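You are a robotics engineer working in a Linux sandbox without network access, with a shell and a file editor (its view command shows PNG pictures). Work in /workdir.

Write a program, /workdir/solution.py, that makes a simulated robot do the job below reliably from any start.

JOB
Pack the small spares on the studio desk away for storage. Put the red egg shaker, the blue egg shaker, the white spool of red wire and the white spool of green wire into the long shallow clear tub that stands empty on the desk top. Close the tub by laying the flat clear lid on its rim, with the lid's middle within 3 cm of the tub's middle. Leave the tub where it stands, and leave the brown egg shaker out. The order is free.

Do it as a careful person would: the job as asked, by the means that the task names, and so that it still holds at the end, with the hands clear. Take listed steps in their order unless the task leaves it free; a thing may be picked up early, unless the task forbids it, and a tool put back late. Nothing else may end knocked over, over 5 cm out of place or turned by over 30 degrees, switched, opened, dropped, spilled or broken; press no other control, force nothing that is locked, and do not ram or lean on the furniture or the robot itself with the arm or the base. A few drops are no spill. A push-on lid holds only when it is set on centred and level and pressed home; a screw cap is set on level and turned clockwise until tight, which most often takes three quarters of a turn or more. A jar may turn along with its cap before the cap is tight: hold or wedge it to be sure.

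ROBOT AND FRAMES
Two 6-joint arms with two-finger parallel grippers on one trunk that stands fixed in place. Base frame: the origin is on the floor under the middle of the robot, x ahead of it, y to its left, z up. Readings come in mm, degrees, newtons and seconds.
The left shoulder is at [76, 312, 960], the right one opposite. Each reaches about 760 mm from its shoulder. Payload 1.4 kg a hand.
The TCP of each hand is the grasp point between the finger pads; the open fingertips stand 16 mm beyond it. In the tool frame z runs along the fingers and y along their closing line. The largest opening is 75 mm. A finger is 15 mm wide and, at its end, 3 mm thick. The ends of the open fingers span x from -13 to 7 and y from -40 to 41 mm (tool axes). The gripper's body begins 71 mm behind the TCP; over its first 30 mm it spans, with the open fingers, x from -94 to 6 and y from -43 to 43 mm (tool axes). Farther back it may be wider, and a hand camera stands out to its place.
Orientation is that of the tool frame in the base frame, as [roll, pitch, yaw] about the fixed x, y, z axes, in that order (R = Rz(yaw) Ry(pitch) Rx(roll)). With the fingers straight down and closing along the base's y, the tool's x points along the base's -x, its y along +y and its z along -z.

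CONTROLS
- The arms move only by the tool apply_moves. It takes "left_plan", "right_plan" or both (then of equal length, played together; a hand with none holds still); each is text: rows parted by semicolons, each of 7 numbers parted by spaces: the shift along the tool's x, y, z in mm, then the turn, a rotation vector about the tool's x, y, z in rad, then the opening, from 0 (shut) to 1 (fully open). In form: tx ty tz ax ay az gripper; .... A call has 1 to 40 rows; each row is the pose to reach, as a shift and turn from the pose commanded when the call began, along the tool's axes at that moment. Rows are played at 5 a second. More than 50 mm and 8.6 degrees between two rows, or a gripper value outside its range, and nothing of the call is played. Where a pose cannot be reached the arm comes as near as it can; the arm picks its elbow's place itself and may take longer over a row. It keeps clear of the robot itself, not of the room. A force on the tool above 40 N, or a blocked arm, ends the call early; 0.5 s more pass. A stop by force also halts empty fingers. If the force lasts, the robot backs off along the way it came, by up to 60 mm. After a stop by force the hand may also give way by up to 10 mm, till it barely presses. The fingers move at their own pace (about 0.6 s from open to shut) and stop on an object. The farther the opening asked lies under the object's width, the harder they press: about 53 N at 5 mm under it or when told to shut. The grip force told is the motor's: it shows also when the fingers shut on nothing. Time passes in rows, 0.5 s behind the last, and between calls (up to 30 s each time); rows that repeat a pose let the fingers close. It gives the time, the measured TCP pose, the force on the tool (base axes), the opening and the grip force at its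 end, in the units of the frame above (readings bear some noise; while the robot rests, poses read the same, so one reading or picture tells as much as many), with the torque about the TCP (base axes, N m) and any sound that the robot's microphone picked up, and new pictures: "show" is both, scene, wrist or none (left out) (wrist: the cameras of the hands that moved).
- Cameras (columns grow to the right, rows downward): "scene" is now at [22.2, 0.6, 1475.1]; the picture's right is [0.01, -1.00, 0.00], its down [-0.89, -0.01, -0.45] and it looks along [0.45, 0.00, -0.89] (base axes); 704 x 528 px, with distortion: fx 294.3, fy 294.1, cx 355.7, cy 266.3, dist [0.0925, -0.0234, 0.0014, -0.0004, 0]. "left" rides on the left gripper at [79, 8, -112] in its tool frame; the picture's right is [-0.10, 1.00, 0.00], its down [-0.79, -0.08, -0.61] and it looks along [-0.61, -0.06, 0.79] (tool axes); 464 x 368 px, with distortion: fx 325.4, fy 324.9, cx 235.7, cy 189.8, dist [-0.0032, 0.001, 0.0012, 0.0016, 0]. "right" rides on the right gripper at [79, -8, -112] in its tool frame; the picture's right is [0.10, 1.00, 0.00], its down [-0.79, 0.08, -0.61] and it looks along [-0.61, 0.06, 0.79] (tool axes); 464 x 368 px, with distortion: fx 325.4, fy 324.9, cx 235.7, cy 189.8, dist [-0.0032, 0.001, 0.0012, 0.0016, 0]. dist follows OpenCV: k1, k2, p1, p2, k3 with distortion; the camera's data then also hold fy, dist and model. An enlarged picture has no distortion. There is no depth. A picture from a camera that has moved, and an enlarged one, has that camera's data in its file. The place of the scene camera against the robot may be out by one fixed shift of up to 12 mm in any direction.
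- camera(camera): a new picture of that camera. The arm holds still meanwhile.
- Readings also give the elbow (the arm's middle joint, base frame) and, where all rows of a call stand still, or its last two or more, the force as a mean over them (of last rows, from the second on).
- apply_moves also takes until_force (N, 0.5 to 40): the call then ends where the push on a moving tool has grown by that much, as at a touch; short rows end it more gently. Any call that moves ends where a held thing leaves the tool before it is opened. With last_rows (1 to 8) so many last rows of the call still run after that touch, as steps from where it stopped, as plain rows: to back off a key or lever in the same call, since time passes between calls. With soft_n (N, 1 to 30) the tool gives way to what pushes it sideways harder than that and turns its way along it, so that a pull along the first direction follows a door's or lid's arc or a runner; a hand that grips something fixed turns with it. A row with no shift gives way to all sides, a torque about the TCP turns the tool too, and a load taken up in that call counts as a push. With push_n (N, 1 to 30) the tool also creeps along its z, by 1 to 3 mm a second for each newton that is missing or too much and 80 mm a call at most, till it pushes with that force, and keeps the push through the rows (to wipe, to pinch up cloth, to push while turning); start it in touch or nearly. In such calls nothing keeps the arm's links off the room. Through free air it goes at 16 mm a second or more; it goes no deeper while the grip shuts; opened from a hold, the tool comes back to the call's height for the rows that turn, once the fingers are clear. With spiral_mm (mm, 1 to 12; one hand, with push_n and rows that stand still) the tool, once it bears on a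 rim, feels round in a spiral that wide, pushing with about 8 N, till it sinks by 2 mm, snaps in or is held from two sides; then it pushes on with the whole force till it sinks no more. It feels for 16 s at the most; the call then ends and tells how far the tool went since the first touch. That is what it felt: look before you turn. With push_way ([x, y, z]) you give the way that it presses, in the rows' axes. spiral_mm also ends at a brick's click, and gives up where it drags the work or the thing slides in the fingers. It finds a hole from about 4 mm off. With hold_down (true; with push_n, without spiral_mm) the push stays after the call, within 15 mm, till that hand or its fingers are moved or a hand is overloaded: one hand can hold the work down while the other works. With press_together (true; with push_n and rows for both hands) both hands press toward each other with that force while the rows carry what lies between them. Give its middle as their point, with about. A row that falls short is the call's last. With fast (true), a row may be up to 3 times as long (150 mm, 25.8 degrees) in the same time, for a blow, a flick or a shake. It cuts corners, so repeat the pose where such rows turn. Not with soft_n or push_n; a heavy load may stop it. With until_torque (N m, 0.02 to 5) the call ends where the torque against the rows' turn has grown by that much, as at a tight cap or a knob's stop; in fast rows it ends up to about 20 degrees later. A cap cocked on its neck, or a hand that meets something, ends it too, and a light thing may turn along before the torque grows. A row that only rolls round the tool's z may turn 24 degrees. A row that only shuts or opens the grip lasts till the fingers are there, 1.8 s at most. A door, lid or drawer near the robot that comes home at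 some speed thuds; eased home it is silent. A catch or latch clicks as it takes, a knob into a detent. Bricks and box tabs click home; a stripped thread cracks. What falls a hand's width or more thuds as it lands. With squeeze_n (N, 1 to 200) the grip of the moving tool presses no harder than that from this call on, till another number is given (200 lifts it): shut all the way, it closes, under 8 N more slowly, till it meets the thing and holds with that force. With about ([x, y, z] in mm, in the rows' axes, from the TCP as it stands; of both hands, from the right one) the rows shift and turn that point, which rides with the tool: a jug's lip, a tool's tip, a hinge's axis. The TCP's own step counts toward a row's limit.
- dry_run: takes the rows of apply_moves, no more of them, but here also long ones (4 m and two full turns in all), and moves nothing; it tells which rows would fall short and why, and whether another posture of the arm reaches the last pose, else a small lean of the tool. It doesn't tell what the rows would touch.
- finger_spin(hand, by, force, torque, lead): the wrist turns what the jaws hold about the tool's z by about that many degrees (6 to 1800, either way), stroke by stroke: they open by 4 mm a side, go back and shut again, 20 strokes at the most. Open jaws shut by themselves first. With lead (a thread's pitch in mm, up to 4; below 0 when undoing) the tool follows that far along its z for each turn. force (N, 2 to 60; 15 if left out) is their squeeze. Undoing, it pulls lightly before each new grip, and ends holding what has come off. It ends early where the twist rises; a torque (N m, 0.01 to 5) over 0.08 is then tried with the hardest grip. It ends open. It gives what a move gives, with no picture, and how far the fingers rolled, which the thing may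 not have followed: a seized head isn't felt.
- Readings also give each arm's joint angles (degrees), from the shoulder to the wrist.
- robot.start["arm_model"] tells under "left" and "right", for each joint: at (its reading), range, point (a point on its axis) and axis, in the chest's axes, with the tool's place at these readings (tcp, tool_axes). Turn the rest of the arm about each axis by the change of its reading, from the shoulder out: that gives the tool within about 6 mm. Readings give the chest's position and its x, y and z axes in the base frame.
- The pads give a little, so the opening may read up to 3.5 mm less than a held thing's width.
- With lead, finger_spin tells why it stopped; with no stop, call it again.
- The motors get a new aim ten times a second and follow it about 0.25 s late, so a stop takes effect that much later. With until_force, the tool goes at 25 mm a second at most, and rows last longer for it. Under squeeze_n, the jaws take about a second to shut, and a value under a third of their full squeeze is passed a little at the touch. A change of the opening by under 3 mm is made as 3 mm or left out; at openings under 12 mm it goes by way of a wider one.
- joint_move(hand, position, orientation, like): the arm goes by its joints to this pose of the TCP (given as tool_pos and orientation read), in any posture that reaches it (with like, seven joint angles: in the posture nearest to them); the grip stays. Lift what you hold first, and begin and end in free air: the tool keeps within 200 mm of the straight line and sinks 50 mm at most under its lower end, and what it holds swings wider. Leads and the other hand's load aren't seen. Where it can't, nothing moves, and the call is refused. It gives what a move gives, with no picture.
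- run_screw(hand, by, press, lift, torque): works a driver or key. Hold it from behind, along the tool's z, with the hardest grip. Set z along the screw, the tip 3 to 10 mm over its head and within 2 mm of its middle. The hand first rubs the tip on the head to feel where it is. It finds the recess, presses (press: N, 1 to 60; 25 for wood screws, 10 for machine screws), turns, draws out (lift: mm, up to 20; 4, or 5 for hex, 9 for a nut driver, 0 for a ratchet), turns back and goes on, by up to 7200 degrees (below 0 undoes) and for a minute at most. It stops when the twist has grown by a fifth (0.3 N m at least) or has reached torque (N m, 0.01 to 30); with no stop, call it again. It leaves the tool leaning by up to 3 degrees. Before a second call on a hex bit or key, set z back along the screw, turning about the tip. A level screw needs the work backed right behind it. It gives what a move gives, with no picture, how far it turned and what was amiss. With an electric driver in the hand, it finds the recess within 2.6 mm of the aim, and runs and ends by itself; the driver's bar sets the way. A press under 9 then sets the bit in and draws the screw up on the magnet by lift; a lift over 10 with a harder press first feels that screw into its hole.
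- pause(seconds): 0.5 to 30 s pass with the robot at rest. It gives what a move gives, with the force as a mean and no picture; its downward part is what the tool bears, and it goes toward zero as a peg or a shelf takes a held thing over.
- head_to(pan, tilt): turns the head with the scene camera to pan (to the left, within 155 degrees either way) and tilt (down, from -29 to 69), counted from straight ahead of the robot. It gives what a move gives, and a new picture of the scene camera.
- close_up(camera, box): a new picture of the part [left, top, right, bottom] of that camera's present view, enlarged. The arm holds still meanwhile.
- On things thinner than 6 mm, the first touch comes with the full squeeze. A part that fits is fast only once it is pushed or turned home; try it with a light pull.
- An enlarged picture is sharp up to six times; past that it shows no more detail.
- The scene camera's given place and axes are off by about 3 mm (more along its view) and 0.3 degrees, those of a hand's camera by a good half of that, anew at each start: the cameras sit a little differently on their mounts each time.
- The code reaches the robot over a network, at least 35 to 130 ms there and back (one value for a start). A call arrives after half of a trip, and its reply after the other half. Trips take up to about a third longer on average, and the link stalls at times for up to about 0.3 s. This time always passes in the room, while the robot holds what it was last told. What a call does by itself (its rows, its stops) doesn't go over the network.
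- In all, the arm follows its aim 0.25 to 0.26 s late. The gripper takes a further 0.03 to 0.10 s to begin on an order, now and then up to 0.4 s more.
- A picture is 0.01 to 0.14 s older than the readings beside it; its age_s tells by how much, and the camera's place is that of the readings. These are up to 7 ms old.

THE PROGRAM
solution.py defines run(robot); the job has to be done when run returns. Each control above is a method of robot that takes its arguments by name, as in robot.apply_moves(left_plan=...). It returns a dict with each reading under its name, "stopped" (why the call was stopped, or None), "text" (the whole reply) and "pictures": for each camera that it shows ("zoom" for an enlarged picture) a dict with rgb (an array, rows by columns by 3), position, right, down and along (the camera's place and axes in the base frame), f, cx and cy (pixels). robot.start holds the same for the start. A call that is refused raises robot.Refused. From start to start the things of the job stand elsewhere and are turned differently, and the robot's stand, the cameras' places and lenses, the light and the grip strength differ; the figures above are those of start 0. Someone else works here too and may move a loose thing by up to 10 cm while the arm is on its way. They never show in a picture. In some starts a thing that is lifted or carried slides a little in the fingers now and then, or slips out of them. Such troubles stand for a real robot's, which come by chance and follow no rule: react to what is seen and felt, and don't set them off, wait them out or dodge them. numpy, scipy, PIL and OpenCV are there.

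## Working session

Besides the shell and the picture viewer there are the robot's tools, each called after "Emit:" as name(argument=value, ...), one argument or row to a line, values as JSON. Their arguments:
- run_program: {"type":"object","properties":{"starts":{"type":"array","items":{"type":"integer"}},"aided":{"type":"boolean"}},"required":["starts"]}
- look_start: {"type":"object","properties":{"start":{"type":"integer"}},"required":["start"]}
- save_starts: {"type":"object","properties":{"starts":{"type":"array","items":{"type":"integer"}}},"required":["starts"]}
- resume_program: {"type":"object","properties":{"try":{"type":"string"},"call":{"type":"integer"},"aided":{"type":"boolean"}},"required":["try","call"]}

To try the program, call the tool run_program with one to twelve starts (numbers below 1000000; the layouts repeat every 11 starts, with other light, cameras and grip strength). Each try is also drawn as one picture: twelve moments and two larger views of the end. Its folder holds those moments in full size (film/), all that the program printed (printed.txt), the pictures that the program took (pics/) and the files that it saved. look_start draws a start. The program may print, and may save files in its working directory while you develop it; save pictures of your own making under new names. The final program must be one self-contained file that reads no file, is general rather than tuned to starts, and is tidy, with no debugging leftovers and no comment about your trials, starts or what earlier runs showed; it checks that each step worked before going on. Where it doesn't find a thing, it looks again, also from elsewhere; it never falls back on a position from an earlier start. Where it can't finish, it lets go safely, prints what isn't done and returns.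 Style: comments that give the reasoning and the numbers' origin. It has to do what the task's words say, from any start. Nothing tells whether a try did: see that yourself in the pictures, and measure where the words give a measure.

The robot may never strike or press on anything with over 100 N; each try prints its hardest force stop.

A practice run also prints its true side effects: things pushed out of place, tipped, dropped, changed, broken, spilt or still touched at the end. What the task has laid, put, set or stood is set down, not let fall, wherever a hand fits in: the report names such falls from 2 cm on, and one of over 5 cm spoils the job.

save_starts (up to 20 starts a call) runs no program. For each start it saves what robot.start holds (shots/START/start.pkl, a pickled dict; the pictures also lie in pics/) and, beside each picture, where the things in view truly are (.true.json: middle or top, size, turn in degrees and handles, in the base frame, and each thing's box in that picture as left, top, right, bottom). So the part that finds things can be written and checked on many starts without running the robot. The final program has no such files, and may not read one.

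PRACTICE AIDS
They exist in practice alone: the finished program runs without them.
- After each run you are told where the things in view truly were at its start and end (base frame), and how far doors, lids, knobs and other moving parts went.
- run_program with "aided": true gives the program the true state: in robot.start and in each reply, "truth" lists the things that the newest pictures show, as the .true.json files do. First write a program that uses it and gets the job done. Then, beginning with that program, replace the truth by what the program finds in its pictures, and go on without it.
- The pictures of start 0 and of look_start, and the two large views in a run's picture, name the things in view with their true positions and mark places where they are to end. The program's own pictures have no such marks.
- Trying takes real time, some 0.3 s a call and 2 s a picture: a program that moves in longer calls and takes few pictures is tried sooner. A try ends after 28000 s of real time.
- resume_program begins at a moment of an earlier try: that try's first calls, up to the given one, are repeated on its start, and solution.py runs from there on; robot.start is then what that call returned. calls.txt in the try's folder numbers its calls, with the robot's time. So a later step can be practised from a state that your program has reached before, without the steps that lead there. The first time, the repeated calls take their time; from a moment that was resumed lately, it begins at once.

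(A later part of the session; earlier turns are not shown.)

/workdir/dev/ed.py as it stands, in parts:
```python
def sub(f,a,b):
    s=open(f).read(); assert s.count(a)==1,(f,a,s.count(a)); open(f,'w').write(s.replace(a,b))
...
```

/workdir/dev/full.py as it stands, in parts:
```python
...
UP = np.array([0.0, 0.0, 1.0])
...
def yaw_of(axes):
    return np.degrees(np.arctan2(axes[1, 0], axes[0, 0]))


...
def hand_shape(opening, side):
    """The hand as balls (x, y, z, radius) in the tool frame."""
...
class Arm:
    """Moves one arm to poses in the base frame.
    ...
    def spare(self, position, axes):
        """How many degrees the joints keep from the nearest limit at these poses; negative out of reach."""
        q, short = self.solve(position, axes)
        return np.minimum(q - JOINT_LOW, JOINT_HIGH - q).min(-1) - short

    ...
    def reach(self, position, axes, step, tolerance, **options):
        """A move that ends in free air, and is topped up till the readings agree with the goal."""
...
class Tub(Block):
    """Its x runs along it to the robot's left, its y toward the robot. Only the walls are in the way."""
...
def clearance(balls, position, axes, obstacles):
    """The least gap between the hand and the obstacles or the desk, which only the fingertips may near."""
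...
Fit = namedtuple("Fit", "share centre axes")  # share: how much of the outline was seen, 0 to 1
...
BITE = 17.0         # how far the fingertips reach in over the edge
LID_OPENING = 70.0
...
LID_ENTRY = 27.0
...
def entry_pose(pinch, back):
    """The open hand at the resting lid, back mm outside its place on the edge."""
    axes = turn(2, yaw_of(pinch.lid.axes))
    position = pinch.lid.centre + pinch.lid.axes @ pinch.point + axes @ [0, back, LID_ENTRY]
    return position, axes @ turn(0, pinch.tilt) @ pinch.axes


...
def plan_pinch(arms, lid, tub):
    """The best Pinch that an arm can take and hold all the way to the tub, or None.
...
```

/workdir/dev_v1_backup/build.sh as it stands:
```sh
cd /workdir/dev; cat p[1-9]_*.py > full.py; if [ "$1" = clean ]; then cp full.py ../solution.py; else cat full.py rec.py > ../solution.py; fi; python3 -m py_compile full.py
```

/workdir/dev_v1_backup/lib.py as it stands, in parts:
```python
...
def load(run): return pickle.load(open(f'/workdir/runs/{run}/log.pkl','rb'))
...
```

```bash
cd /workdir/dev; cat p6_spares.py p7_lid.py rec.py
```

```text
# ---------------------------------------------------------------- packing the spares

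SPARE_SQUEEZE = 16  # N: some ten times the weight of a spool, yet too little to squeeze an egg out
TRIES = 6           # for each spare


def withdraw(arm):
    """Takes the empty hand straight up, then out of the way."""
    persist(arm.rise)
    persist(arm.park)


def sight(arm, thing, span):
    """The Thing as the hand's camera sees it within about span of where it should be, or None.

    Its distance comes from its size. So its place against the fingers is right to about 2 mm,
    although the hand itself lies some degrees from where it is read.
    """
    share, seen = find_round(arm.look(), thing, span, span, LYING if thing.kind == "egg" else ())
    return seen if share >= 0.6 else None


def approach(scene, plan, leeway):
    """Brings the open fingers round the thing, looking on the way in; returns it as the hand saw it."""
    _, thing, arm, pick, _ = plan

    def stand_off(off):
        return grasp_position(thing, thing.middle, pick.axes) + off * way_out(pick.axes)

    arm.reach(at_height(stand_off(STAND_OFFS[0]), CRUISE), pick.axes, 40, 12, far=True, opening=pick.opening)
    for off in STAND_OFFS:
        arm.reach(stand_off(off), pick.axes, 20, tolerance=6 if off else 4)
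        seen = sight(arm, thing, leeway + 5)
        if off and (seen is None or length(seen.middle - plan.thing.middle) > leeway):
            raise Setback(f"the {thing.name} is not where it was seen")
        # Between the fingers a thing is half hidden and seen very flat, so that look may only fine-tune.
        if off or seen and length(seen.middle - thing.middle) < 8:
            thing = seen
    arm.reach(stand_off(0), pick.axes, 10, tolerance=2)
    if length(thing.middle - plan.thing.middle) < 15:
        scene.learn(thing.middle - plan.thing.middle)
    return thing


def holds_spare(arm):
    return arm.opening > 20  # the narrowest grip is a spool by its flanges, 30 mm


def check_hold(arm, thing):
    if not holds_spare(arm):
        raise Setback(f"the {thing.name} is not in the {arm.name} hand")


def hover(arm, position, axes):
    arm.reach(at_height(position, CRUISE), axes, 30, tolerance=8, far=True)


def lower(arm, position, axes):
    """Goes from cruising height straight down to the pose, ever more slowly."""
    arm.reach(position + 40 * UP, axes, 20, tolerance=4)
    arm.reach(position + 12 * UP, axes, 10, tolerance=2.5)
    arm.move(position, axes, 5)


def carry_into_tub(scene, plan, thing):
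    """Lifts the gripped thing and lowers it onto the tub's floor; returns it as it stands there."""
    arm, place = plan.arm, plan.place
    height_error = thing.middle[2] - plan.thing.middle[2]  # of this arm's readings
    held, axis = (thing.middle - arm.position) @ arm.axes, thing.axis @ arm.axes  # in the tool frame
    position = grasp_position(thing, place.middle, place.axes)
    arm.rise()
    check_hold(arm, thing)
    hover(arm, position, place.axes)
    check_hold(arm, thing)
    # The arm hides up to half of the rim, which is enough to tell whether the tub is still there.
    tub = scene.tub_again(0.45)
    if tub and length(tub.centre - scene.tub.centre) > 10:
        raise Setback("the tub has been moved")

    # The thing may have slid in the fingers; its lowest point is to meet the floor.
    expected = Thing(thing.name, arm.position + arm.axes @ held, arm.axes @ axis)
    seen = sight(arm, expected, 25)
    if seen and length(seen.middle - expected.middle) < 15:
        held = (seen.middle - arm.position) @ arm.axes
    z = DESK + TUB_FLOOR + rest_height(thing.kind, place.axes @ axis) - (place.axes @ held)[2] + height_error
    lower(arm, at_height(position, z - 1), place.axes)
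    check_hold(arm, thing)
    return Thing(thing.name, at_height(arm.position + arm.axes @ held, place.middle[2]))


def let_go(arm, thing):
    """Opens the fingers. A spool's thin flange can cling to a pad, so they feel for it just above its top."""
    position, axes = arm.position, arm.axes
    arm.grip(thing.width + LOOSE)
    for _ in range(3 if thing.kind == "spool" else 0):
        arm.reach(position + (2 * thing.rest + 8) * UP, axes, 20, tolerance=12)
        arm.grip(0, rows=5)
        if not holds_spare(arm):
            break
        arm.move(position - 3 * UP, axes, 5)
        arm.grip(thing.width + LOOSE)


def pack(scene, plan, leeway):
    """Moves one spare into the tub. After a setback, what is still in the hand goes back where it stood."""
    arm = plan.arm
    try:
        thing = approach(scene, plan, leeway)
        origin = arm.position, arm.axes
        try:
            arm.grip(0, rows=5, squeeze_n=SPARE_SQUEEZE)
            check_hold(arm, thing)
            scene.spares[thing.name] = carry_into_tub(scene, plan, thing)
        except Setback:
            arm.grip(0)
            if holds_spare(arm):
                arm.rise()
                hover(arm, *origin)
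                lower(arm, *origin)
            raise
        finally:
            if holds_spare(arm):
                let_go(arm, thing)
    finally:
        withdraw(arm)


def seek_with_hands(scene, arms):
    """Looks for missing spares with the hands' cameras, which see behind things that hide them from the head."""
    for arm, area in zip(arms, SEARCH_AREAS):
        for y in (450, 250, 50):
            # With the fingers down, the camera looks 38 degrees ahead of them, at the desk's middle.
            position = np.array([470, arm.side * y, CRUISE + 50])
            arm.move(position, leaning(arm.heading_to(position), 0), 40, far=True)
            scene.note_spares(arm.look(), *area)
        arm.park()


def pack_spares(scene, arms):
    """Packs whatever a fresh look finds outside the tub, till nothing is left or can be done."""
    failed = {name: [] for name in SPARES}
    for _ in range(TRIES * len(SPARES)):
        scene.survey()
        if not scene.list_spares() and not scene.loose() and not scene.search(scene.list_spares):
            seek_with_hands(scene, arms)
        plans = plan_packing(arms, scene.loose(), scene.tub, scene.obstacles(), sum(failed.values(), []))
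        plan = next((plan for plan in plans if len(failed[plan.thing.name]) < TRIES), None)
        if plan is None:
            return
        try:
            # Camera and arm disagree by up to 20 mm; more means that the thing has been moved, unless it recurs.
            pack(scene, plan, leeway=20 + 6 * len(failed[plan.thing.name]))
        except Setback as setback:
            print(f"Trying again: {setback}.")
            failed[plan.thing.name].append(plan)


# ---------------------------------------------------------------- the lid

# The lid is pinched by a long edge, one finger over it and one under it, where it overhangs its box.
BITE = 17.0         # how far the fingertips reach in over the edge
LID_OPENING = 70.0
# Stretched out to the lid, the hand hangs 10 to 30 mm lower than it is read. Coming in this much over
# the lid, it has the lid between the open fingers either way.
LID_ENTRY = 27.0
PINCH_RISE = 18.0   # then the gripped edge is 15 to 35 mm up, and the lid does not yet slide on its box
LAY_TILT = 5.0      # the far edge touches the rim first
LID_CRUISE = RIM + 60
# The lid overhangs the rim by just 3 mm. To leave the lower finger a way out it is laid this far
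# toward the robot, and then pushed to the middle.
LAY_OFFSET = BITE - 1
Pinch = namedtuple("Pinch", "score arm lid point axes tilt")  # point and axes: the tool in the lid's frame


def tool_pose(pinch, centre, lid_axes):
    return centre + lid_axes @ pinch.point, lid_axes @ pinch.axes


def entry_pose(pinch, back):
    """The open hand at the resting lid, back mm outside its place on the edge."""
    axes = turn(2, yaw_of(pinch.lid.axes))
    position = pinch.lid.centre + pinch.lid.axes @ pinch.point + axes @ [0, back, LID_ENTRY]
    return position, axes @ turn(0, pinch.tilt) @ pinch.axes


def over_tub(tub, z):
    """The lid's pose for laying it down, with its middle at height z."""
    return tub.world([0, LAY_OFFSET], z), tub.axes @ turn(0, LAY_TILT)


def carry_path(pinch, tub):
    """The tool's poses while the lid's middle goes straight to the tub and the lid turns on the way."""
    start, goal = at_height(pinch.lid.centre, LID_CRUISE), over_tub(tub, LID_CRUISE)[0]
    yaw = yaw_of(pinch.lid.axes)
    swing = (tub.yaw - yaw + 180) % 360 - 180
    return lambda s: tool_pose(pinch, start + s * (goal - start), turn(2, yaw + s * swing) @ turn(0, LAY_TILT))


def plan_pinch(arms, lid, tub):
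    """The best Pinch that an arm can take and hold all the way to the tub, or None.

    The hand lies nearly level, so it is tipped up as far as it takes to clear the tub.
    """
    pinches = []
    for arm in arms:
        hand = hand_shape(LID_OPENING, arm.side)
        for edge, flip, along, slant, tilt in zip(*grid((0, 180), (1, -1), range(-130, 131, 20), (-30, -15, 0, 15, 30), (8, 12, 16))):
            axes = turn(2, slant) @ np.array([[flip, 0, 0], [0, 0, -1], [0, flip, 0]])
            pinch = Pinch(0, arm, lid._replace(axes=lid.axes @ turn(2, edge)),
                          np.array([along, LID_HALF[1] + 16 - BITE, 0]), axes, tilt)  # the tips are 16 beyond the TCP
            entries = [entry_pose(pinch, back) for back in (0, 30)]
            if arm.spare(*entries[0]) < 2:
                continue
            poses = [*entries, *map(carry_path(pinch, tub), np.linspace(0, 1, 6)), tool_pose(pinch, *over_tub(tub, LID_ON_TUB))]
            spare = arm.spare(*map(np.array, zip(*poses))).min()
            room = min(clearance(hand, *pose, [tub]) for pose in entries)
            if spare > 2 and room > 0:
                # Far from the lid's middle, or aslant, its weight twists the grip more.
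                score = roominess(room) + min(spare, 10) - 0.02 * abs(along) - 0.1 * abs(slant) - 0.4 * tilt
                pinches.append(pinch._replace(score=score))
    return next(iter(best(pinches)), None)


class TubView:
    """Sees the lid over the tub by what it adds to a picture of the open tub, whose own edges so drop out."""

    def __init__(self, scene):
        self.scene, self.tub = scene, scene.tub
        self.box = scene.box(self.tub.centre, TUB_HALF + 70, RIM + 20, self.tub.yaw)
        self.open_tub = haze(scene.close_up(self.box))

    def find(self, centre, axes, play):
        """The lid's Fit within 50 mm and 15 degrees of that pose, or None."""
        camera = self.scene.close_up(self.box)
        outline = lid_outline((14, 28), (camera.position - centre) @ axes, lambda camera: haze(camera) - self.open_tub, 8)
        fit = outline.sweep(camera, centre, axes, 50, range(-15, 16))
        fit = outline.refine(camera, fit, play, (10, 7, 4, 2.5))
        return fit if fit.share > 0.5 else None

    def find_resting(self):
        return self.find(at_height(self.tub.centre, LID_ON_TUB), self.tub.axes, (10, 10, 0, 0, 0, 3))

    def offset(self, lid):
        """How far the lid's middle lies to the left and toward the robot of the tub's, and its turn."""
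        return self.tub.local(lid.centre), yaw_of(self.tub.axes.T @ lid.axes)


def holds_lid(arm):
    return arm.opening > 1.5  # the pads give by up to 3.5 of its 6 mm


def check_lid(arm):
    if not holds_lid(arm):
        raise Setback("the lid is not in the hand")


def approach_lid(scene, pinch):
    """Brings the open fingers round the lid's edge, and makes sure on the way that it still lies there."""
    arm = pinch.arm
    position, axes = entry_pose(pinch, 30)
    arm.reach(position + 80 * UP, axes, 40, tolerance=8, far=True, opening=LID_OPENING)
    for pose, step, tolerance in ((entry_pose(pinch, 30), 20, 3), (entry_pose(pinch, 0), 10, 2)):
        if scene.lid_again(10, 0.45) is None:  # the hand hides a fifth of the outline
            raise Setback("the lid is not where it was seen")
        arm.reach(*pose, step, tolerance)


def pinch_lid(pinch):
    """The hand rises as it closes, so that the lower finger comes first; the upper one would tip the lid off."""
    position, axes = entry_pose(pinch, 0)
    with suppress(Setback):  # as the lid comes parallel to the fingers it is loose, and may be taken for lost
        pinch.arm.move(position + PINCH_RISE * UP, axes, 4, opening=10, squeeze_n=200)


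def carry_lid(pinch, tub, goal):
    """Lifts the lid from wherever it is on its path, and takes it over the box (goal 0) or the tub (1)."""
    arm, path = pinch.arm, carry_path(pinch, tub)
    arm.grip(0)
    check_lid(arm)
    here = min(np.linspace(0, 1, 21), key=lambda s: length((path(s)[0] - arm.position)[:2]))
    arm.reach(*path(here), 15, tolerance=6)  # under the load the arm sags by centimetres at first
    check_lid(arm)
    arm.follow(lambda s: path(here + s * (goal - here)), 22)


def lay_lid(pinch, view):
    """Carries the pinched lid over the tub and lowers it till its far edge is on the rim."""
    arm = pinch.arm
    carry_lid(pinch, view.tub, 1)
    touch = LID_ON_TUB + LID_HALF[1] * np.sin(np.radians(LAY_TILT))
    for z in (touch + 25, touch + 12, touch + 12, touch + 12):
        check_lid(arm)
        # Seeing the lid against the tub takes out the errors of the arm and any slide in the fingers.
        axes = arm.axes @ pinch.axes.T
        lid = view.find(arm.position - axes @ pinch.point, axes, (10, 10, 8, 5, 4, 3))
        if lid is None:
            raise Setback("the lid is not to be seen over the tub")
        pinch = pinch._replace(point=(arm.position - lid.centre) @ lid.axes, axes=lid.axes.T @ arm.axes)
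        centre, axes = over_tub(view.tub, z)
        if length(lid.centre - centre) < 3 and np.degrees(length(rotvec(lid.axes @ axes.T))) < 1.2:
            break
        arm.reach(*tool_pose(pinch, centre, axes), 10, tolerance=2)
    arm.move(*tool_pose(pinch, *over_tub(view.tub, touch - 2)), 4)
    check_lid(arm)


def release_lid(arm):
    """The lower finger lets the near edge down as the grip slowly opens; then the hand backs out level."""
    for opening in (14, 22, 30, 40, 50):
        arm.grip(opening, rows=2)
    arm.shift(-40 * unit(arm.axes[:, 2] * [1, 1, 0]), 10)


def move_lid(scene, arms, view):
    """Moves the lid onto the tub. After a setback, a lid that is still in the hand goes back on its box."""
    pinch = scene.lid and plan_pinch(arms, scene.lid, scene.tub)
    if pinch is None:
        raise Setback("no hand can take the lid" if scene.lid else "the lid is not to be seen")
    arm = pinch.arm
    try:
        approach_lid(scene, pinch)
        origin = arm.position, arm.axes
        try:
            pinch_lid(pinch)
            persist(lay_lid, pinch, view)
        except Setback:
            if holds_lid(arm):
                carry_lid(pinch, view.tub, 0)
                arm.move(*origin, 10)
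            raise
        finally:
            release_lid(arm)
    finally:
        withdraw(arm)


def push_lid(arms, view, lid, axis):
    """Slides the resting lid along its x (0) or y (1) to the tub's middle, with shut fingertips."""
    offset, yaw = view.offset(lid)
    side = np.sign(offset[axis])
    way = -side * turn(2, yaw_of(lid.axes))[:, axis]
    # A push of d at a lever e turns the lid by about d e / (190 mm)^2; that takes out its turn as well.
    longest = 0.6 * LID_HALF[1 - axis]
    lever = np.clip(np.radians(yaw) * 190**2 / abs(offset[axis]), -longest, longest)
    edge = lid.centre - LID_HALF[axis] * way + lever * np.cross(UP, way)
    # Leaning by 45 degrees the fingers' sloping front stands upright, so the height matters little.
    tool = leaning(view.tub.yaw - 90, 45)
    contact = np.array([-19.0, 0, 10]) if axis else np.array([-5.0, 0, 6]) + 6 * way @ tool
    position = edge - tool @ contact
    arm = max(arms, key=lambda arm: arm.spare(position, tool))
    try:
        arm.reach(at_height(position - 20 * way, CRUISE), tool, 40, tolerance=8, far=True, opening=0)
        arm.reach(position - 20 * way, tool, 15, tolerance=2)
        # Where the fingers meet the edge is known to 5 mm, so the first stroke stops that much short.
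        depth = abs(offset[axis]) - 5
        for _ in range(4):
            arm.move(position + depth * way, tool, 4)
            lid = view.find_resting()
            rest = side * view.offset(lid)[0][axis] if lid else 0
            if rest < 2:
                break
            depth += min(rest, 10)
        arm.shift(-20 * way, 10)
    finally:
        withdraw(arm)


def close_tub(scene, arms):
    """Lays the lid on the tub and centres it. Returns its offset and turn as last seen, or None."""
    view = TubView(scene)
    for _ in range(4):
        try:
            move_lid(scene, arms, view)
        except Setback as setback:
            print(f"Trying again: {setback}.")
        if view.find_resting():
            break
        scene.survey()
    for pushes_left in (3, 2, 1, 0):
        lid = view.find_resting()
        if lid is None:
            return None
        offset, yaw = view.offset(lid)
        # Along the tub first, while both ends of the rim carry the lid. No hand gets behind the far edge.
        axis = 0 if abs(offset[0]) > 7 else 1 if offset[1] > 5 else None
        if axis is None or not pushes_left:
            return offset, yaw
        try:
            push_lid(arms, view, lid, axis)
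        except Setback as setback:
            print(f"Trying again: {setback}.")


def run(robot):
    scene, arms = Scene(robot), [Arm(robot, "left"), Arm(robot, "right")]
    lid = None
    try:
        for arm in arms:
            arm.shift(np.array([-15, 0, 60]), 20)  # the hands start low, just before the desk and the lid
            arm.park()
        pack_spares(scene, arms)
        lid = close_tub(scene, arms)
    except (Setback, robot.Refused) as trouble:
        print(f"Stopped: {trouble}.")
    packed = {thing.name for thing in scene.packed()} - scene.missing
    for name in SPARES:
        if name not in packed:
            print(f"Not done: the {name} was not seen in the tub.")
    if lid is None or length(lid[0]) > 30:
        print("Not done: the lid does not lie on the middle of the tub.")
    else:
        print(f"The lid lies {length(lid[0]):.0f} mm from the tub's middle, turned by {lid[1]:.1f} degrees.")


# ---- dev recorder
import pickle as _pickle, sys as _sys, time as _time
class _Rec:
    def __init__(s, robot):
        s._r=robot; s.start=robot.start; s.Refused=robot.Refused; s.log=[('start',{},robot.start,'')]
    def __getattr__(s,n):
        def call(**k):
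            f=_sys._getframe(1);st=[]
            while f and f.f_code.co_name!='run': st.append(f.f_code.co_name);f=f.f_back
            r=getattr(s._r,n)(**k)
            q=dict(r)
            if q.get('pictures'): q['pictures']={c:{**p,'rgb':None,'png':cv2.imencode('.png',np.array(p['rgb']))[1]} for c,p in q['pictures'].items()}
            s.log.append((n,k,q,'/'.join(st[::-1])))
            return r
        return call
    def note(s,what,*v): s.log.append(('note',{'what':what,'v':v},{},'note'))
def _plain(v):
    if isinstance(v,Arm): return v.name
    if isinstance(v,Block): return {k:_plain(x) for k,x in vars(v).items()}
    if hasattr(v,'_asdict'): return {k:_plain(x) for k,x in v._asdict().items()}
    if isinstance(v,(list,tuple)): return [_plain(x) for x in v]
    return v
_run=run
def run(robot):
    r=_Rec(robot)
    def spy(owner,name):
        f=owner[name] if isinstance(owner,dict) else getattr(owner,name)
        def g(*a,**k):
            v=f(*a,**k);r.note(name,_plain(v));return v
        owner.__setitem__(name,g) if isinstance(owner,dict) else setattr(owner,name,g)
    for n in('sight','plan_packing','plan_pinch'): spy(globals(),n)
    spy(TubView,'find')
    _ls=Scene.list_spares
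    def ls(s):
        v=_ls(s);r.note('survey',_plain(s.tub),_plain(s.lid),_plain(list(s.spares.values())),s.shift.copy());return v
    Scene.list_spares=ls
    try: _run(r)
    finally: _pickle.dump(r.log,open('log.pkl','wb'))
```

```bash
cd /workdir/dev; cat t21.py t22.py sm.py lib.py ed.py; ls /workdir/runs | tail -40
```

```text
from lib import *
from scipy.spatial.transform import Rotation as Ro
for d in sorted(sum([glob.glob('/workdir/runs/'+a+'*') for a in sys.argv[1:]],[])):
    log=load(d.split('/')[-1]);z=[]
    for i,(n,k,r,t) in enumerate(log):
        if n=='note' and k['what']=='plan_pinch': v=k['v'][0];z=[];first=True;en=None
        if n=='apply_moves':
            a='left' if 'left_plan' in k else 'right';last=r
            if 'approach_lid' in t: en=r
            if 'pinch_lid' in t: z.append((round(r[a+'_tool_pos'][2]),r[a+'_opening'],r['stopped'] and 'STOP'))
        if n=='close_up' and 'lay_lid' in t and z and first:
            first=False;T=[x for x in things(r) if x['name']=='tub lid'][0];f=log[i+1][1]['v'][0]
            if f: p=(np.array(last[a+'_tool_pos'])-f['centre'])@f['axes'];print(d[-2:],int(v['point'][0]),v['tilt'],'entry',round(en[a+'_tool_pos'][2]),*[f'{x[0]}/{x[1]:.0f}{x[2] or ""}' for x in z],'point',p-v['point'])
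from lib import *
from full import *
ims=[]
for d in sorted(sum([glob.glob('/workdir/runs/'+a+'*') for a in sys.argv[1:]],[])):
    log=load(d.split('/')[-1])
    for i,(n,k,r,t) in enumerate(log):
        if n=='note' and k['what']=='survey': shift=k['v'][3]
        if n=='note' and k['what']=='plan_pinch': v=k['v'][0]
        if n=='close_up' and 'lay_lid' in t and log[i+1][1]['v'][0]:
            f=log[i+1][1]['v'][0];cam=Camera(pic(r['pictures']['zoom']),shift)
            a,b=np.meshgrid(np.arange(35,-35,-.5)+v['point'][0],np.arange(-40,25,.5)+92.5)
            P=f['centre']+np.dstack([a,b,np.full_like(a,5)])@f['axes'].T
            im=np.nan_to_num(cam.sample(cam.rgb,P))[...,::-1].astype(np.uint8).copy();im=cv2.convertScaleAbs(im,alpha=1.4)
            for y in(0,-10,-20): cv2.line(im,(0,(y+40)*2),(14 if y else 30,(y+40)*2),(0,255,0),1)
            cv2.putText(im,d[-2:],(100,14),0,.5,(0,255,255),1);ims.append(im);break
n=9
while len(ims)%n:ims.append(np.zeros_like(ims[0]))
cv2.imwrite('/workdir/pics/a.png',np.vstack([np.hstack(ims[i:i+n]) for i in range(0,len(ims),n)]))
# sm.py RUN-prefix : one-paragraph summary for each run
from lib import *
import os
def T(r,name): return [t for t in things(r) if t['name']==name and t['centre'][0]<830]
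def near(ts,p): return min(ts,key=lambda t:np.linalg.norm(np.array(t['centre'])-p)) if ts else None
for d in sorted(sum([glob.glob('/workdir/runs/'+a+'*') for a in sys.argv[1:]],[])):
    run=d.split('/')[-1]
    if not os.path.exists(d+'/log.pkl'):continue
    log=load(run);o=[];tub0=None;mv=0;plan=None;fmax=0;miss=[];prev=None
    for i,(n,k,r,tag) in enumerate(log):
        if n=='note':
            if k['what']=='plan_packing' and k['v'][0]: plan=k['v'][0][0];done=False
            if k['what']=='sight' and k['v'][0] is None: miss.append(i)
            continue
        if not r.get('truth'):continue
        t=T(r,'clear tub')
        if t:
            c=np.r_[t[0]['centre'],t[0]['yaw']];tub0=c if tub0 is None else tub0
            m=np.linalg.norm(c[:3]-tub0[:3])
            if m>mv+2:o.append(f'TUB{m:.0f}@{i}');mv=m
        if n=='apply_moves':
            a='left' if 'left_plan' in k else 'right';tcp=np.array(r[a+'_tool_pos']);F=np.linalg.norm(r[a+'_force'])
            if F>fmax:fmax,fi=F,i
            if r['stopped']:o.append(f"STOP@{i}:{r['stopped'][:70]}")
            if 'let_go' in tag and not done:
                done=True;nm='egg shaker' if 'egg' in plan['thing']['name'] else 'wire spool';b=near(T(prev,nm),tcp);e=near(T(r,nm),tcp)
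                if b and e:
                    err=np.array(e['centre'])[:2]-plan['place']['middle'][:2]
                    o.append(f"{nm[0]}{a[0]}{plan['pick']['lean']:.0f}>{plan['place']['lean']:.0f} r{plan['pick']['room']:.0f},{plan['place']['room']:.0f} e{err[0]:.0f},{err[1]:.0f} h{b['centre'][2]-(852 if nm[0]=='e' else 839):.0f} t{b['tilt']}>{e['tilt']}")
            prev=r
    print(run,f'F{fmax:.0f}@{fi}' if fmax else '','nosight',miss,'|',' | '.join(o),'||',open(d+'/printed.txt').read().replace('\n',' ').replace('Trying again: the','AGAIN').replace("The lid lies","lid").replace(" mm from the tub's middle, turned by",""))
import pickle,time,json,glob,sys
import numpy as np
np.set_printoptions(precision=1,suppress=True,linewidth=200)
def yaw(a): return round(np.degrees(np.arctan2(a[1,0],a[0,0])),1)
def tilt(a): return np.degrees(a[:2,2])
def load(run): return pickle.load(open(f'/workdir/runs/{run}/log.pkl','rb'))
def things(r):
    t=r.get('truth') or []
    return [a for a in (t['things'] if isinstance(t,dict) else t) if 'centre' in a and 'size' in a]
def tagged(log,tag): return [r for n,k,r,t in log if t==tag and r.get('pictures')]
def pic(p):
    import cv2
    return {**p,'rgb':cv2.imdecode(p['png'],1)} if p.get('png') is not None else p
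def sub(f,a,b):
    s=open(f).read(); assert s.count(a)==1,(f,a,s.count(a)); open(f,'w').write(s.replace(a,b))
def between(f,a,b,new):
    s=open(f).read(); assert s.count(a)==1,(f,a,s.count(a)); i=s.index(a); j=s.index(b,i) if b else len(s); open(f,'w').write(s[:i]+new+s[j:])
015_start41
016_start44
016_start45
016_start46
016_start47
016_start48
016_start49
016_start50
016_start51
016_start52
016_start53
016_start54
017_start55
017_start56
017_start57
017_start58
017_start59
017_start60
017_start61
017_start62
017_start63
017_start64
017_start65
017_start66
018_start67
018_start69
018_start72
018_start75
019_start75
020_start75
021_start75
022_start75
023_start75
023_start77
023_start79
023_start80
023_start82
023_start84
023_start85
023_start87
```

```bash
cd /workdir/dev; python3 t21.py 017 018 023; python3 sm.py 023; python3 t22.py 016 017 023
```

```text
55 -70 12 entry 897 898/10 915/5 point [1.7 0.3 1.3]
56 -90 12 entry 896 896/10 920/5 point [ 9.4 15.9  7.2]
57 -70 16 entry 895 909/10 929/5 point [ 8.5 22.   8. ]
58 -90 16 entry 894 912/10 920/5 point [ 3.9 18.6  5. ]
59 -70 12 entry 897 904/10 904/5 point [ 3.7 15.7 -3. ]
60 -110 8 entry 897 898/10 902/5 point [-3.2 11.8  4.9]
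61 -70 16 entry 895 914/10 921/6 point [ 7.7 19.3  9.1]
62 -70 16 entry 894 914/10 923/5 point [14.4 18.3  0.9]
63 -70 8 entry 902 899/10 914/5 point [16.2 15.9  8.4]
64 -90 8 entry 899 900/11 918/5 point [ 8.7 16.9  9. ]
65 -110 16 entry 892 918/8 922/6 point [10.6 20.4  3.1]
66 -70 16 entry 891 904/10 924/5 point [3.  1.9 2.3]
67 -50 12 entry 895 900/10 924/5 point [11.4 14.6  3.2]
69 -90 12 entry 899 902/10 912/5 point [ 5.6 15.6  5.4]
72 -110 16 entry 895 908/10 914/6 point [ 6.5 21.7  9.1]
75 -90 8 entry 896 899/72 896/72 900/72 899/72 902/72 911/72 914/72 920/72 917/72 927/72 933/72 934/72 937/72 938/72 946/72 902/72 894/72 902/10 point [12.7 16.7 10.1]
77 -70 12 entry 896 896/72 900/72 903/72 909/72 911/72 914/72 918/72 921/72 923/72 894/72 898/72 908/10 point [2.7 3.4 2.2]
79 -70 12 entry 902 901/72 907/72 909/72 915/72 916/72 923/72 924/72 929/72 931/72 935/72 941/72 946/72 950/72 954/72 955/72 902/72 914/10 point [ 8.2 20.4  7.9]
80 -90 12 entry 902 903/72 901/72 909/72 912/72 920/72 920/72 920/72 924/72 894/72 903/72 920/10 point [ 5.2 16.8  3.4]
82 -110 8 entry 894 900/72 902/72 906/72 910/72 917/72 918/72 919/72 925/72 932/72 936/72 937/72 942/72 946/72 949/72 953/72 902/72 908/10 point [-5.  14.1  6. ]
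84 -70 12 entry 901 901/72 901/72 902/72 903/72 912/72 911/72 918/72 920/72 922/72 901/72 906/9 point [ 4.4 15.8  0.9]
87 -90 12 entry 894 896/72 897/72 902/72 904/72 908/72 911/72 917/72 922/72 924/72 924/72 934/72 938/72 943/72 943/72 949/72 893/72 906/10 point [12.2 25.3  4.2]
023_start75 F16@190 nosight [93] | er50>50 r17,7 e0,-9 h3 t3>0 | TUB3@71 | wl15>15 r40,11 e-7,5 h13 t90>90 | wr40>40 r40,14 e1,-4 h0 t1>0 | el40>25 r10,6 e-14,7 h1 t15>0 || AGAIN green spool is not where it was seen. e -29 read [ 473.9 -331.5  946.5] 877.0 -90.0 8 lid 1 -0.1 degrees. 
023_start77 F16@119 nosight [] | wl20>20 r40,33 e0,-2 h1 t3>0 | er10>10 r26,19 e-1,-0 h0 t2>0 | el15>15 r49,24 e-1,2 h0 t2>0 | wr30>25 r11,7 e-4,-1 h5 t4>0 || e -9 read [ 440.2 -277.7  923.3] 875.0 -70.0 12 lid 2 0.5 degrees. 
023_start79 F17@119 nosight [] | er25>25 r22,32 e-2,-9 h0 t4>0 | wl20>20 r36,18 e-0,7 h0 t1>0 | el20>20 r52,17 e-2,9 h4 t2>0 | wr25>25 r18,16 e1,-4 h0 t0>0 || e -46 read [ 437.8 -278.1  955.4] 873.0 -70.0 12 lid 2 -0.1 degrees. 
023_start80 F19@194 nosight [] | wl35>35 r38,18 e9,1 h0 t0>0 | er15>15 r26,15 e1,-2 h1 t1>0 | el25>25 r50,17 e3,2 h1 t3>0 | wr35>30 r10,10 e4,-4 h1 t1>0 || e -10 read [ 467.  -327.8  924.4] 875.0 -90.0 12 lid 3 -0.6 degrees. 
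023_start82 F18@102 nosight [] | er25>25 r31,18 e-2,-1 h0 t0>0 | wl15>15 r51,29 e-4,-0 h0 t0>0 | wr45>50 r20,13 e2,1 h1 t2>0 | el40>40 r43,16 e-6,6 h0 t1>0 || e -45 read [ 449.1 -328.3  953.2] 873.0 -110.0 8 lid 2 0.0 degrees. 
023_start84 F17@128 nosight [19, 117] | er10>10 r20,18 e-4,-5 h1 t6>0 | wl20>20 r49,33 e5,3 h0 t1>0 | wr25>20 r9,14 e-1,-8 h2 t4>0 | el20>20 r52,21 e6,-3 h0 t5>0 || AGAIN red spool is not where it was seen. AGAIN green spool is not where it was seen. e -9 read [ 437.3 -328.   922.5] 875.0 -70.0 12 lid 2 0.7 degrees. 
023_start85 F16@64 nosight [25, 98] | er25>25 r10,18 e-8,54 h10 t1>118 | wl15>15 r28,18 e-2,7 h0 t1>0 | wr20>20 r6,7 e-2,-2 h0 t1>0 | el20>20 r36,20 e1,10 h0 t2>0 || e -49 read [ 442.1 -325.9  957.5] 873.0 -70.0 8 AGAIN lid is not in the hand. AGAIN lid is not to be seen. AGAIN lid is not to be seen. AGAIN lid is not to be seen. Not done: the lid does not lie on the middle of the tub. 
023_start87 F16@108 nosight [] | er10>10 r26,19 e-2,-5 h0 t2>0 | wl15>15 r36,18 e1,5 h2 t5>0 | wr30>30 r5,24 e1,-2 h0 t1>0 | el30>30 r40,18 e6,4 h3 t1>0 || e -39 read [ 424.6 -278.3  948.8] 873.0 -90.0 12 lid 0 -0.4 degrees. 
```

View /workdir/pics/a.png

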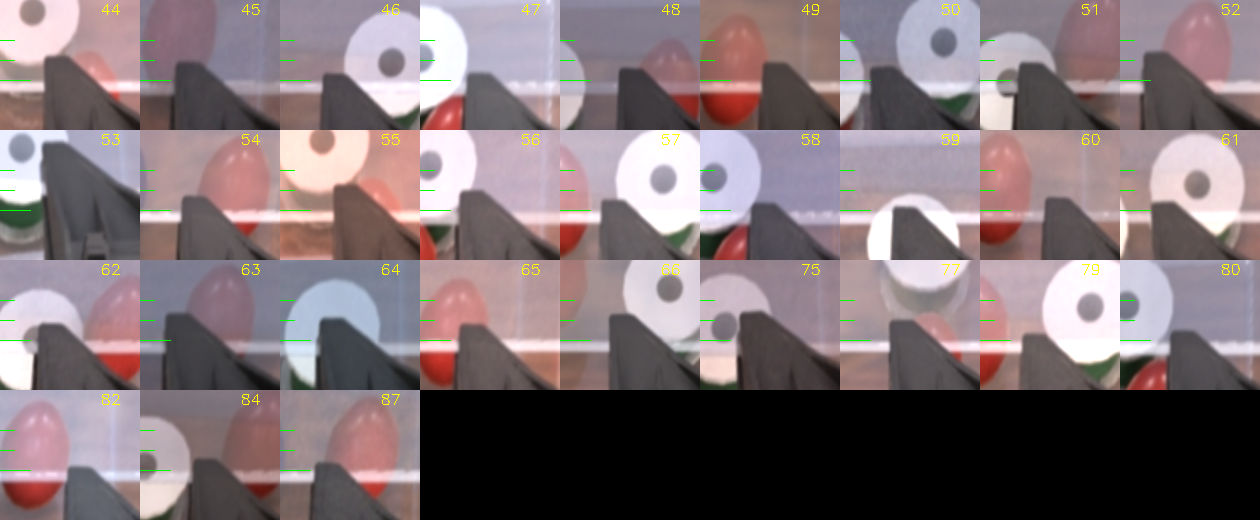

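```bash
cd /workdir/dev; cat > /tmp/e.py <<'EOF'
from ed import *
f='p7_lid.py'
sub(f,'''LAY_OFFSET = BITE - 1
''','''LAY_OFFSET = BITE + 3
''')
sub(f,'''LID_OPENING = 70.0
''','''LID_OPENING = 70.0
LID_STAND_OFF = 40.0
''')
sub(f,'''    position = pinch.lid.centre + pinch.lid.axes @ pinch.point + axes @ [0, back, LID_ENTRY]
''','''    # The bite is that of the lower finger, which trails the TCP by the tilt and by some 4 degrees of sag.
    lead = LID_OPENING / 2 * np.sin(np.radians(pinch.tilt + 4))
    position = pinch.lid.centre + pinch.lid.axes @ pinch.point + axes @ [0, back - lead, LID_ENTRY]
''')
sub(f,"for back in (0, 30)]","for back in (0, LID_STAND_OFF)]")
sub(f,'''    position, axes = entry_pose(pinch, 30)
    arm.reach(position + 80 * UP, axes, 40, tolerance=8, far=True, opening=LID_OPENING)
    for pose, step, tolerance in ((entry_pose(pinch, 30), 20, 3), (entry_pose(pinch, 0), 10, 2)):
''','''    position, axes = entry_pose(pinch, LID_STAND_OFF)
    arm.reach(position + 80 * UP, axes, 40, tolerance=8, far=True, opening=LID_OPENING)
    for pose, step, tolerance in (((position, axes), 20, 3), (entry_pose(pinch, 0), 10, 2)):
''')
EOF
PYTHONPATH=. python3 /tmp/e.py; sh build.sh
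cat > t23.py <<'EOF'
from lib import *
from full import *
class R: pass
for d in sorted(sum([glob.glob('/workdir/runs/'+a+'*') for a in sys.argv[1:]],[])):
    log=load(d.split('/')[-1]);r=R();r.start=log[0][2];arms=[Arm(r,'left'),Arm(r,'right')]
    for n,k,q,t in log:
        if n=='note' and k['what']=='survey': tub,lid=k['v'][:2]
        if n=='note' and k['what']=='plan_pinch': old=k['v'][0];break
    tub=Tub(tub['centre'],tub['yaw']);lid=Fit(**lid);p=plan_pinch(arms,lid,tub)
    if p is None: print(d[-3:],None);continue
    en=[entry_pose(p,b) for b in(0,40)];hand=hand_shape(70,p.arm.side)
    print(d[-3:],int(d.split('start')[1])%11,lid.centre,tub.centre,'old',old['point'][0],old['tilt'],round(old['score'],1),'new',p.point[0],p.tilt,round(yaw_of(p.axes)),round(p.score,1),'spare',[round(float(p.arm.spare(*e)),1) for e in en],'room',[round(float(clearance(hand,*e,[tub])),1) for e in en])
EOF
python3 t23.py 016 017
```

```text
t44 0 [ 513.1 -368.6  876.5] [535.   50.4] old -70.0 12 2.3 new -70.0 12 0 3.1 spare [17.9, 16.9] room [35.0, 26.0]
t45 1 [ 560.6 -370.5  874.3] [579.3  27.1] old -90.0 12 1.3 new -90.0 12 0 2.4 spare [17.2, 16.2] room [30.3, 23.6]
t46 2 [ 509.  -370.2  871.8] [530.9  50.9] old -70.0 16 1.4 new -70.0 12 0 2.5 spare [18.0, 17.1] room [30.5, 21.8]
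t47 3 [ 558.9 -421.   871.3] [594.   -9.9] old -90.0 16 0.7 new -110.0 12 0 1.3 spare [18.8, 18.0] room [30.0, 20.1]
t48 4 [ 560.  -372.6  874.3] [581.8  47.5] old -70.0 12 1.9 new -70.0 12 0 2.8 spare [16.8, 15.7] room [33.0, 24.0]
t49 5 [ 563.5 -421.2  870.8] [546.3  26.8] old -110.0 8 2.7 new -110.0 8 0 3.7 spare [20.5, 21.2] room [24.4, 24.4]
t50 6 [ 513.1 -369.   873.8] [533.2  51.1] old -70.0 12 1.8 new -70.0 12 0 2.8 spare [18.0, 17.1] room [32.5, 23.6]
t51 7 [ 514.3 -421.2  870.1] [532.2  -0.1] old -70.0 16 1.2 new -70.0 12 0 2.1 spare [19.1, 18.4] room [28.8, 20.2]
t52 8 [ 509.8 -421.3  873.3] [535.9  29.9] old -70.0 8 4.1 new -70.0 8 0 4.7 spare [21.8, 21.3] room [26.8, 26.8]
t53 9 [ 563.5 -422.9  868.8] [592.8  73.7] old -90.0 8 2.5 new -110.0 8 0 3.4 spare [19.1, 21.1] room [22.3, 22.3]
t54 10 [ 510.1 -370.3  872.6] [505.8  35.4] old -90.0 12 0.5 new -110.0 12 0 1.6 spare [19.2, 18.3] room [31.3, 21.4]
t55 0 [ 508.2 -371.2  874.8] [531.   48.7] old -70.0 12 2.0 new -70.0 12 0 2.9 spare [18.1, 17.1] room [33.5, 24.4]
t56 1 [ 560.4 -370.3  873.9] [576.9  27.9] old -90.0 12 1.2 new -90.0 12 0 2.3 spare [17.4, 16.4] room [30.3, 23.3]
t57 2 [ 509.8 -370.5  872.9] [530.4  49.9] old -70.0 16 1.5 new -70.0 12 0 2.6 spare [18.1, 17.2] room [31.6, 22.7]
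t58 3 [ 558.1 -418.7  872.9] [594.3  -7.9] old -90.0 16 0.9 new -90.0 12 0 1.9 spare [9.9, 17.4] room [31.6, 21.7]
t59 4 [ 560.9 -369.   875.2] [582.8  50.5] old -70.0 12 2.1 new -70.0 12 0 2.9 spare [16.7, 15.6] room [33.9, 24.8]
t60 5 [ 561.6 -420.5  876.5] [544.3  26.2] old -110.0 8 3.8 new -110.0 8 0 4.1 spare [21.6, 21.1] room [30.0, 28.9]
t61 6 [ 511.4 -368.1  872.6] [530.6  52.6] old -70.0 16 1.5 new -70.0 12 0 2.6 spare [18.1, 17.1] room [31.2, 22.4]
t62 7 [ 515.5 -421.4  871.7] [533.3  -1.2] old -70.0 16 1.4 new -70.0 12 0 2.4 spare [19.1, 18.3] room [30.4, 21.5]
t63 8 [ 512.  -419.2  875.3] [537.9  31. ] old -70.0 8 4.4 new -70.0 8 0 4.9 spare [21.8, 21.2] room [28.8, 28.8]
t64 9 [ 559.2 -417.8  876.8] [590.4  77.4] old -90.0 8 4.2 new -90.0 8 0 4.6 spare [14.5, 20.7] room [30.3, 30.3]
t65 10 [ 513.2 -371.6  869.6] [505.7  34.9] old -110.0 16 -0.0 new -90.0 12 0 1.2 spare [18.8, 17.9] room [22.8, 18.3]
t66 0 [ 512.4 -370.4  868.5] [531.6  50.9] old -70.0 16 1.0 new -70.0 12 0 1.7 spare [18.1, 17.1] room [27.2, 18.7]
```

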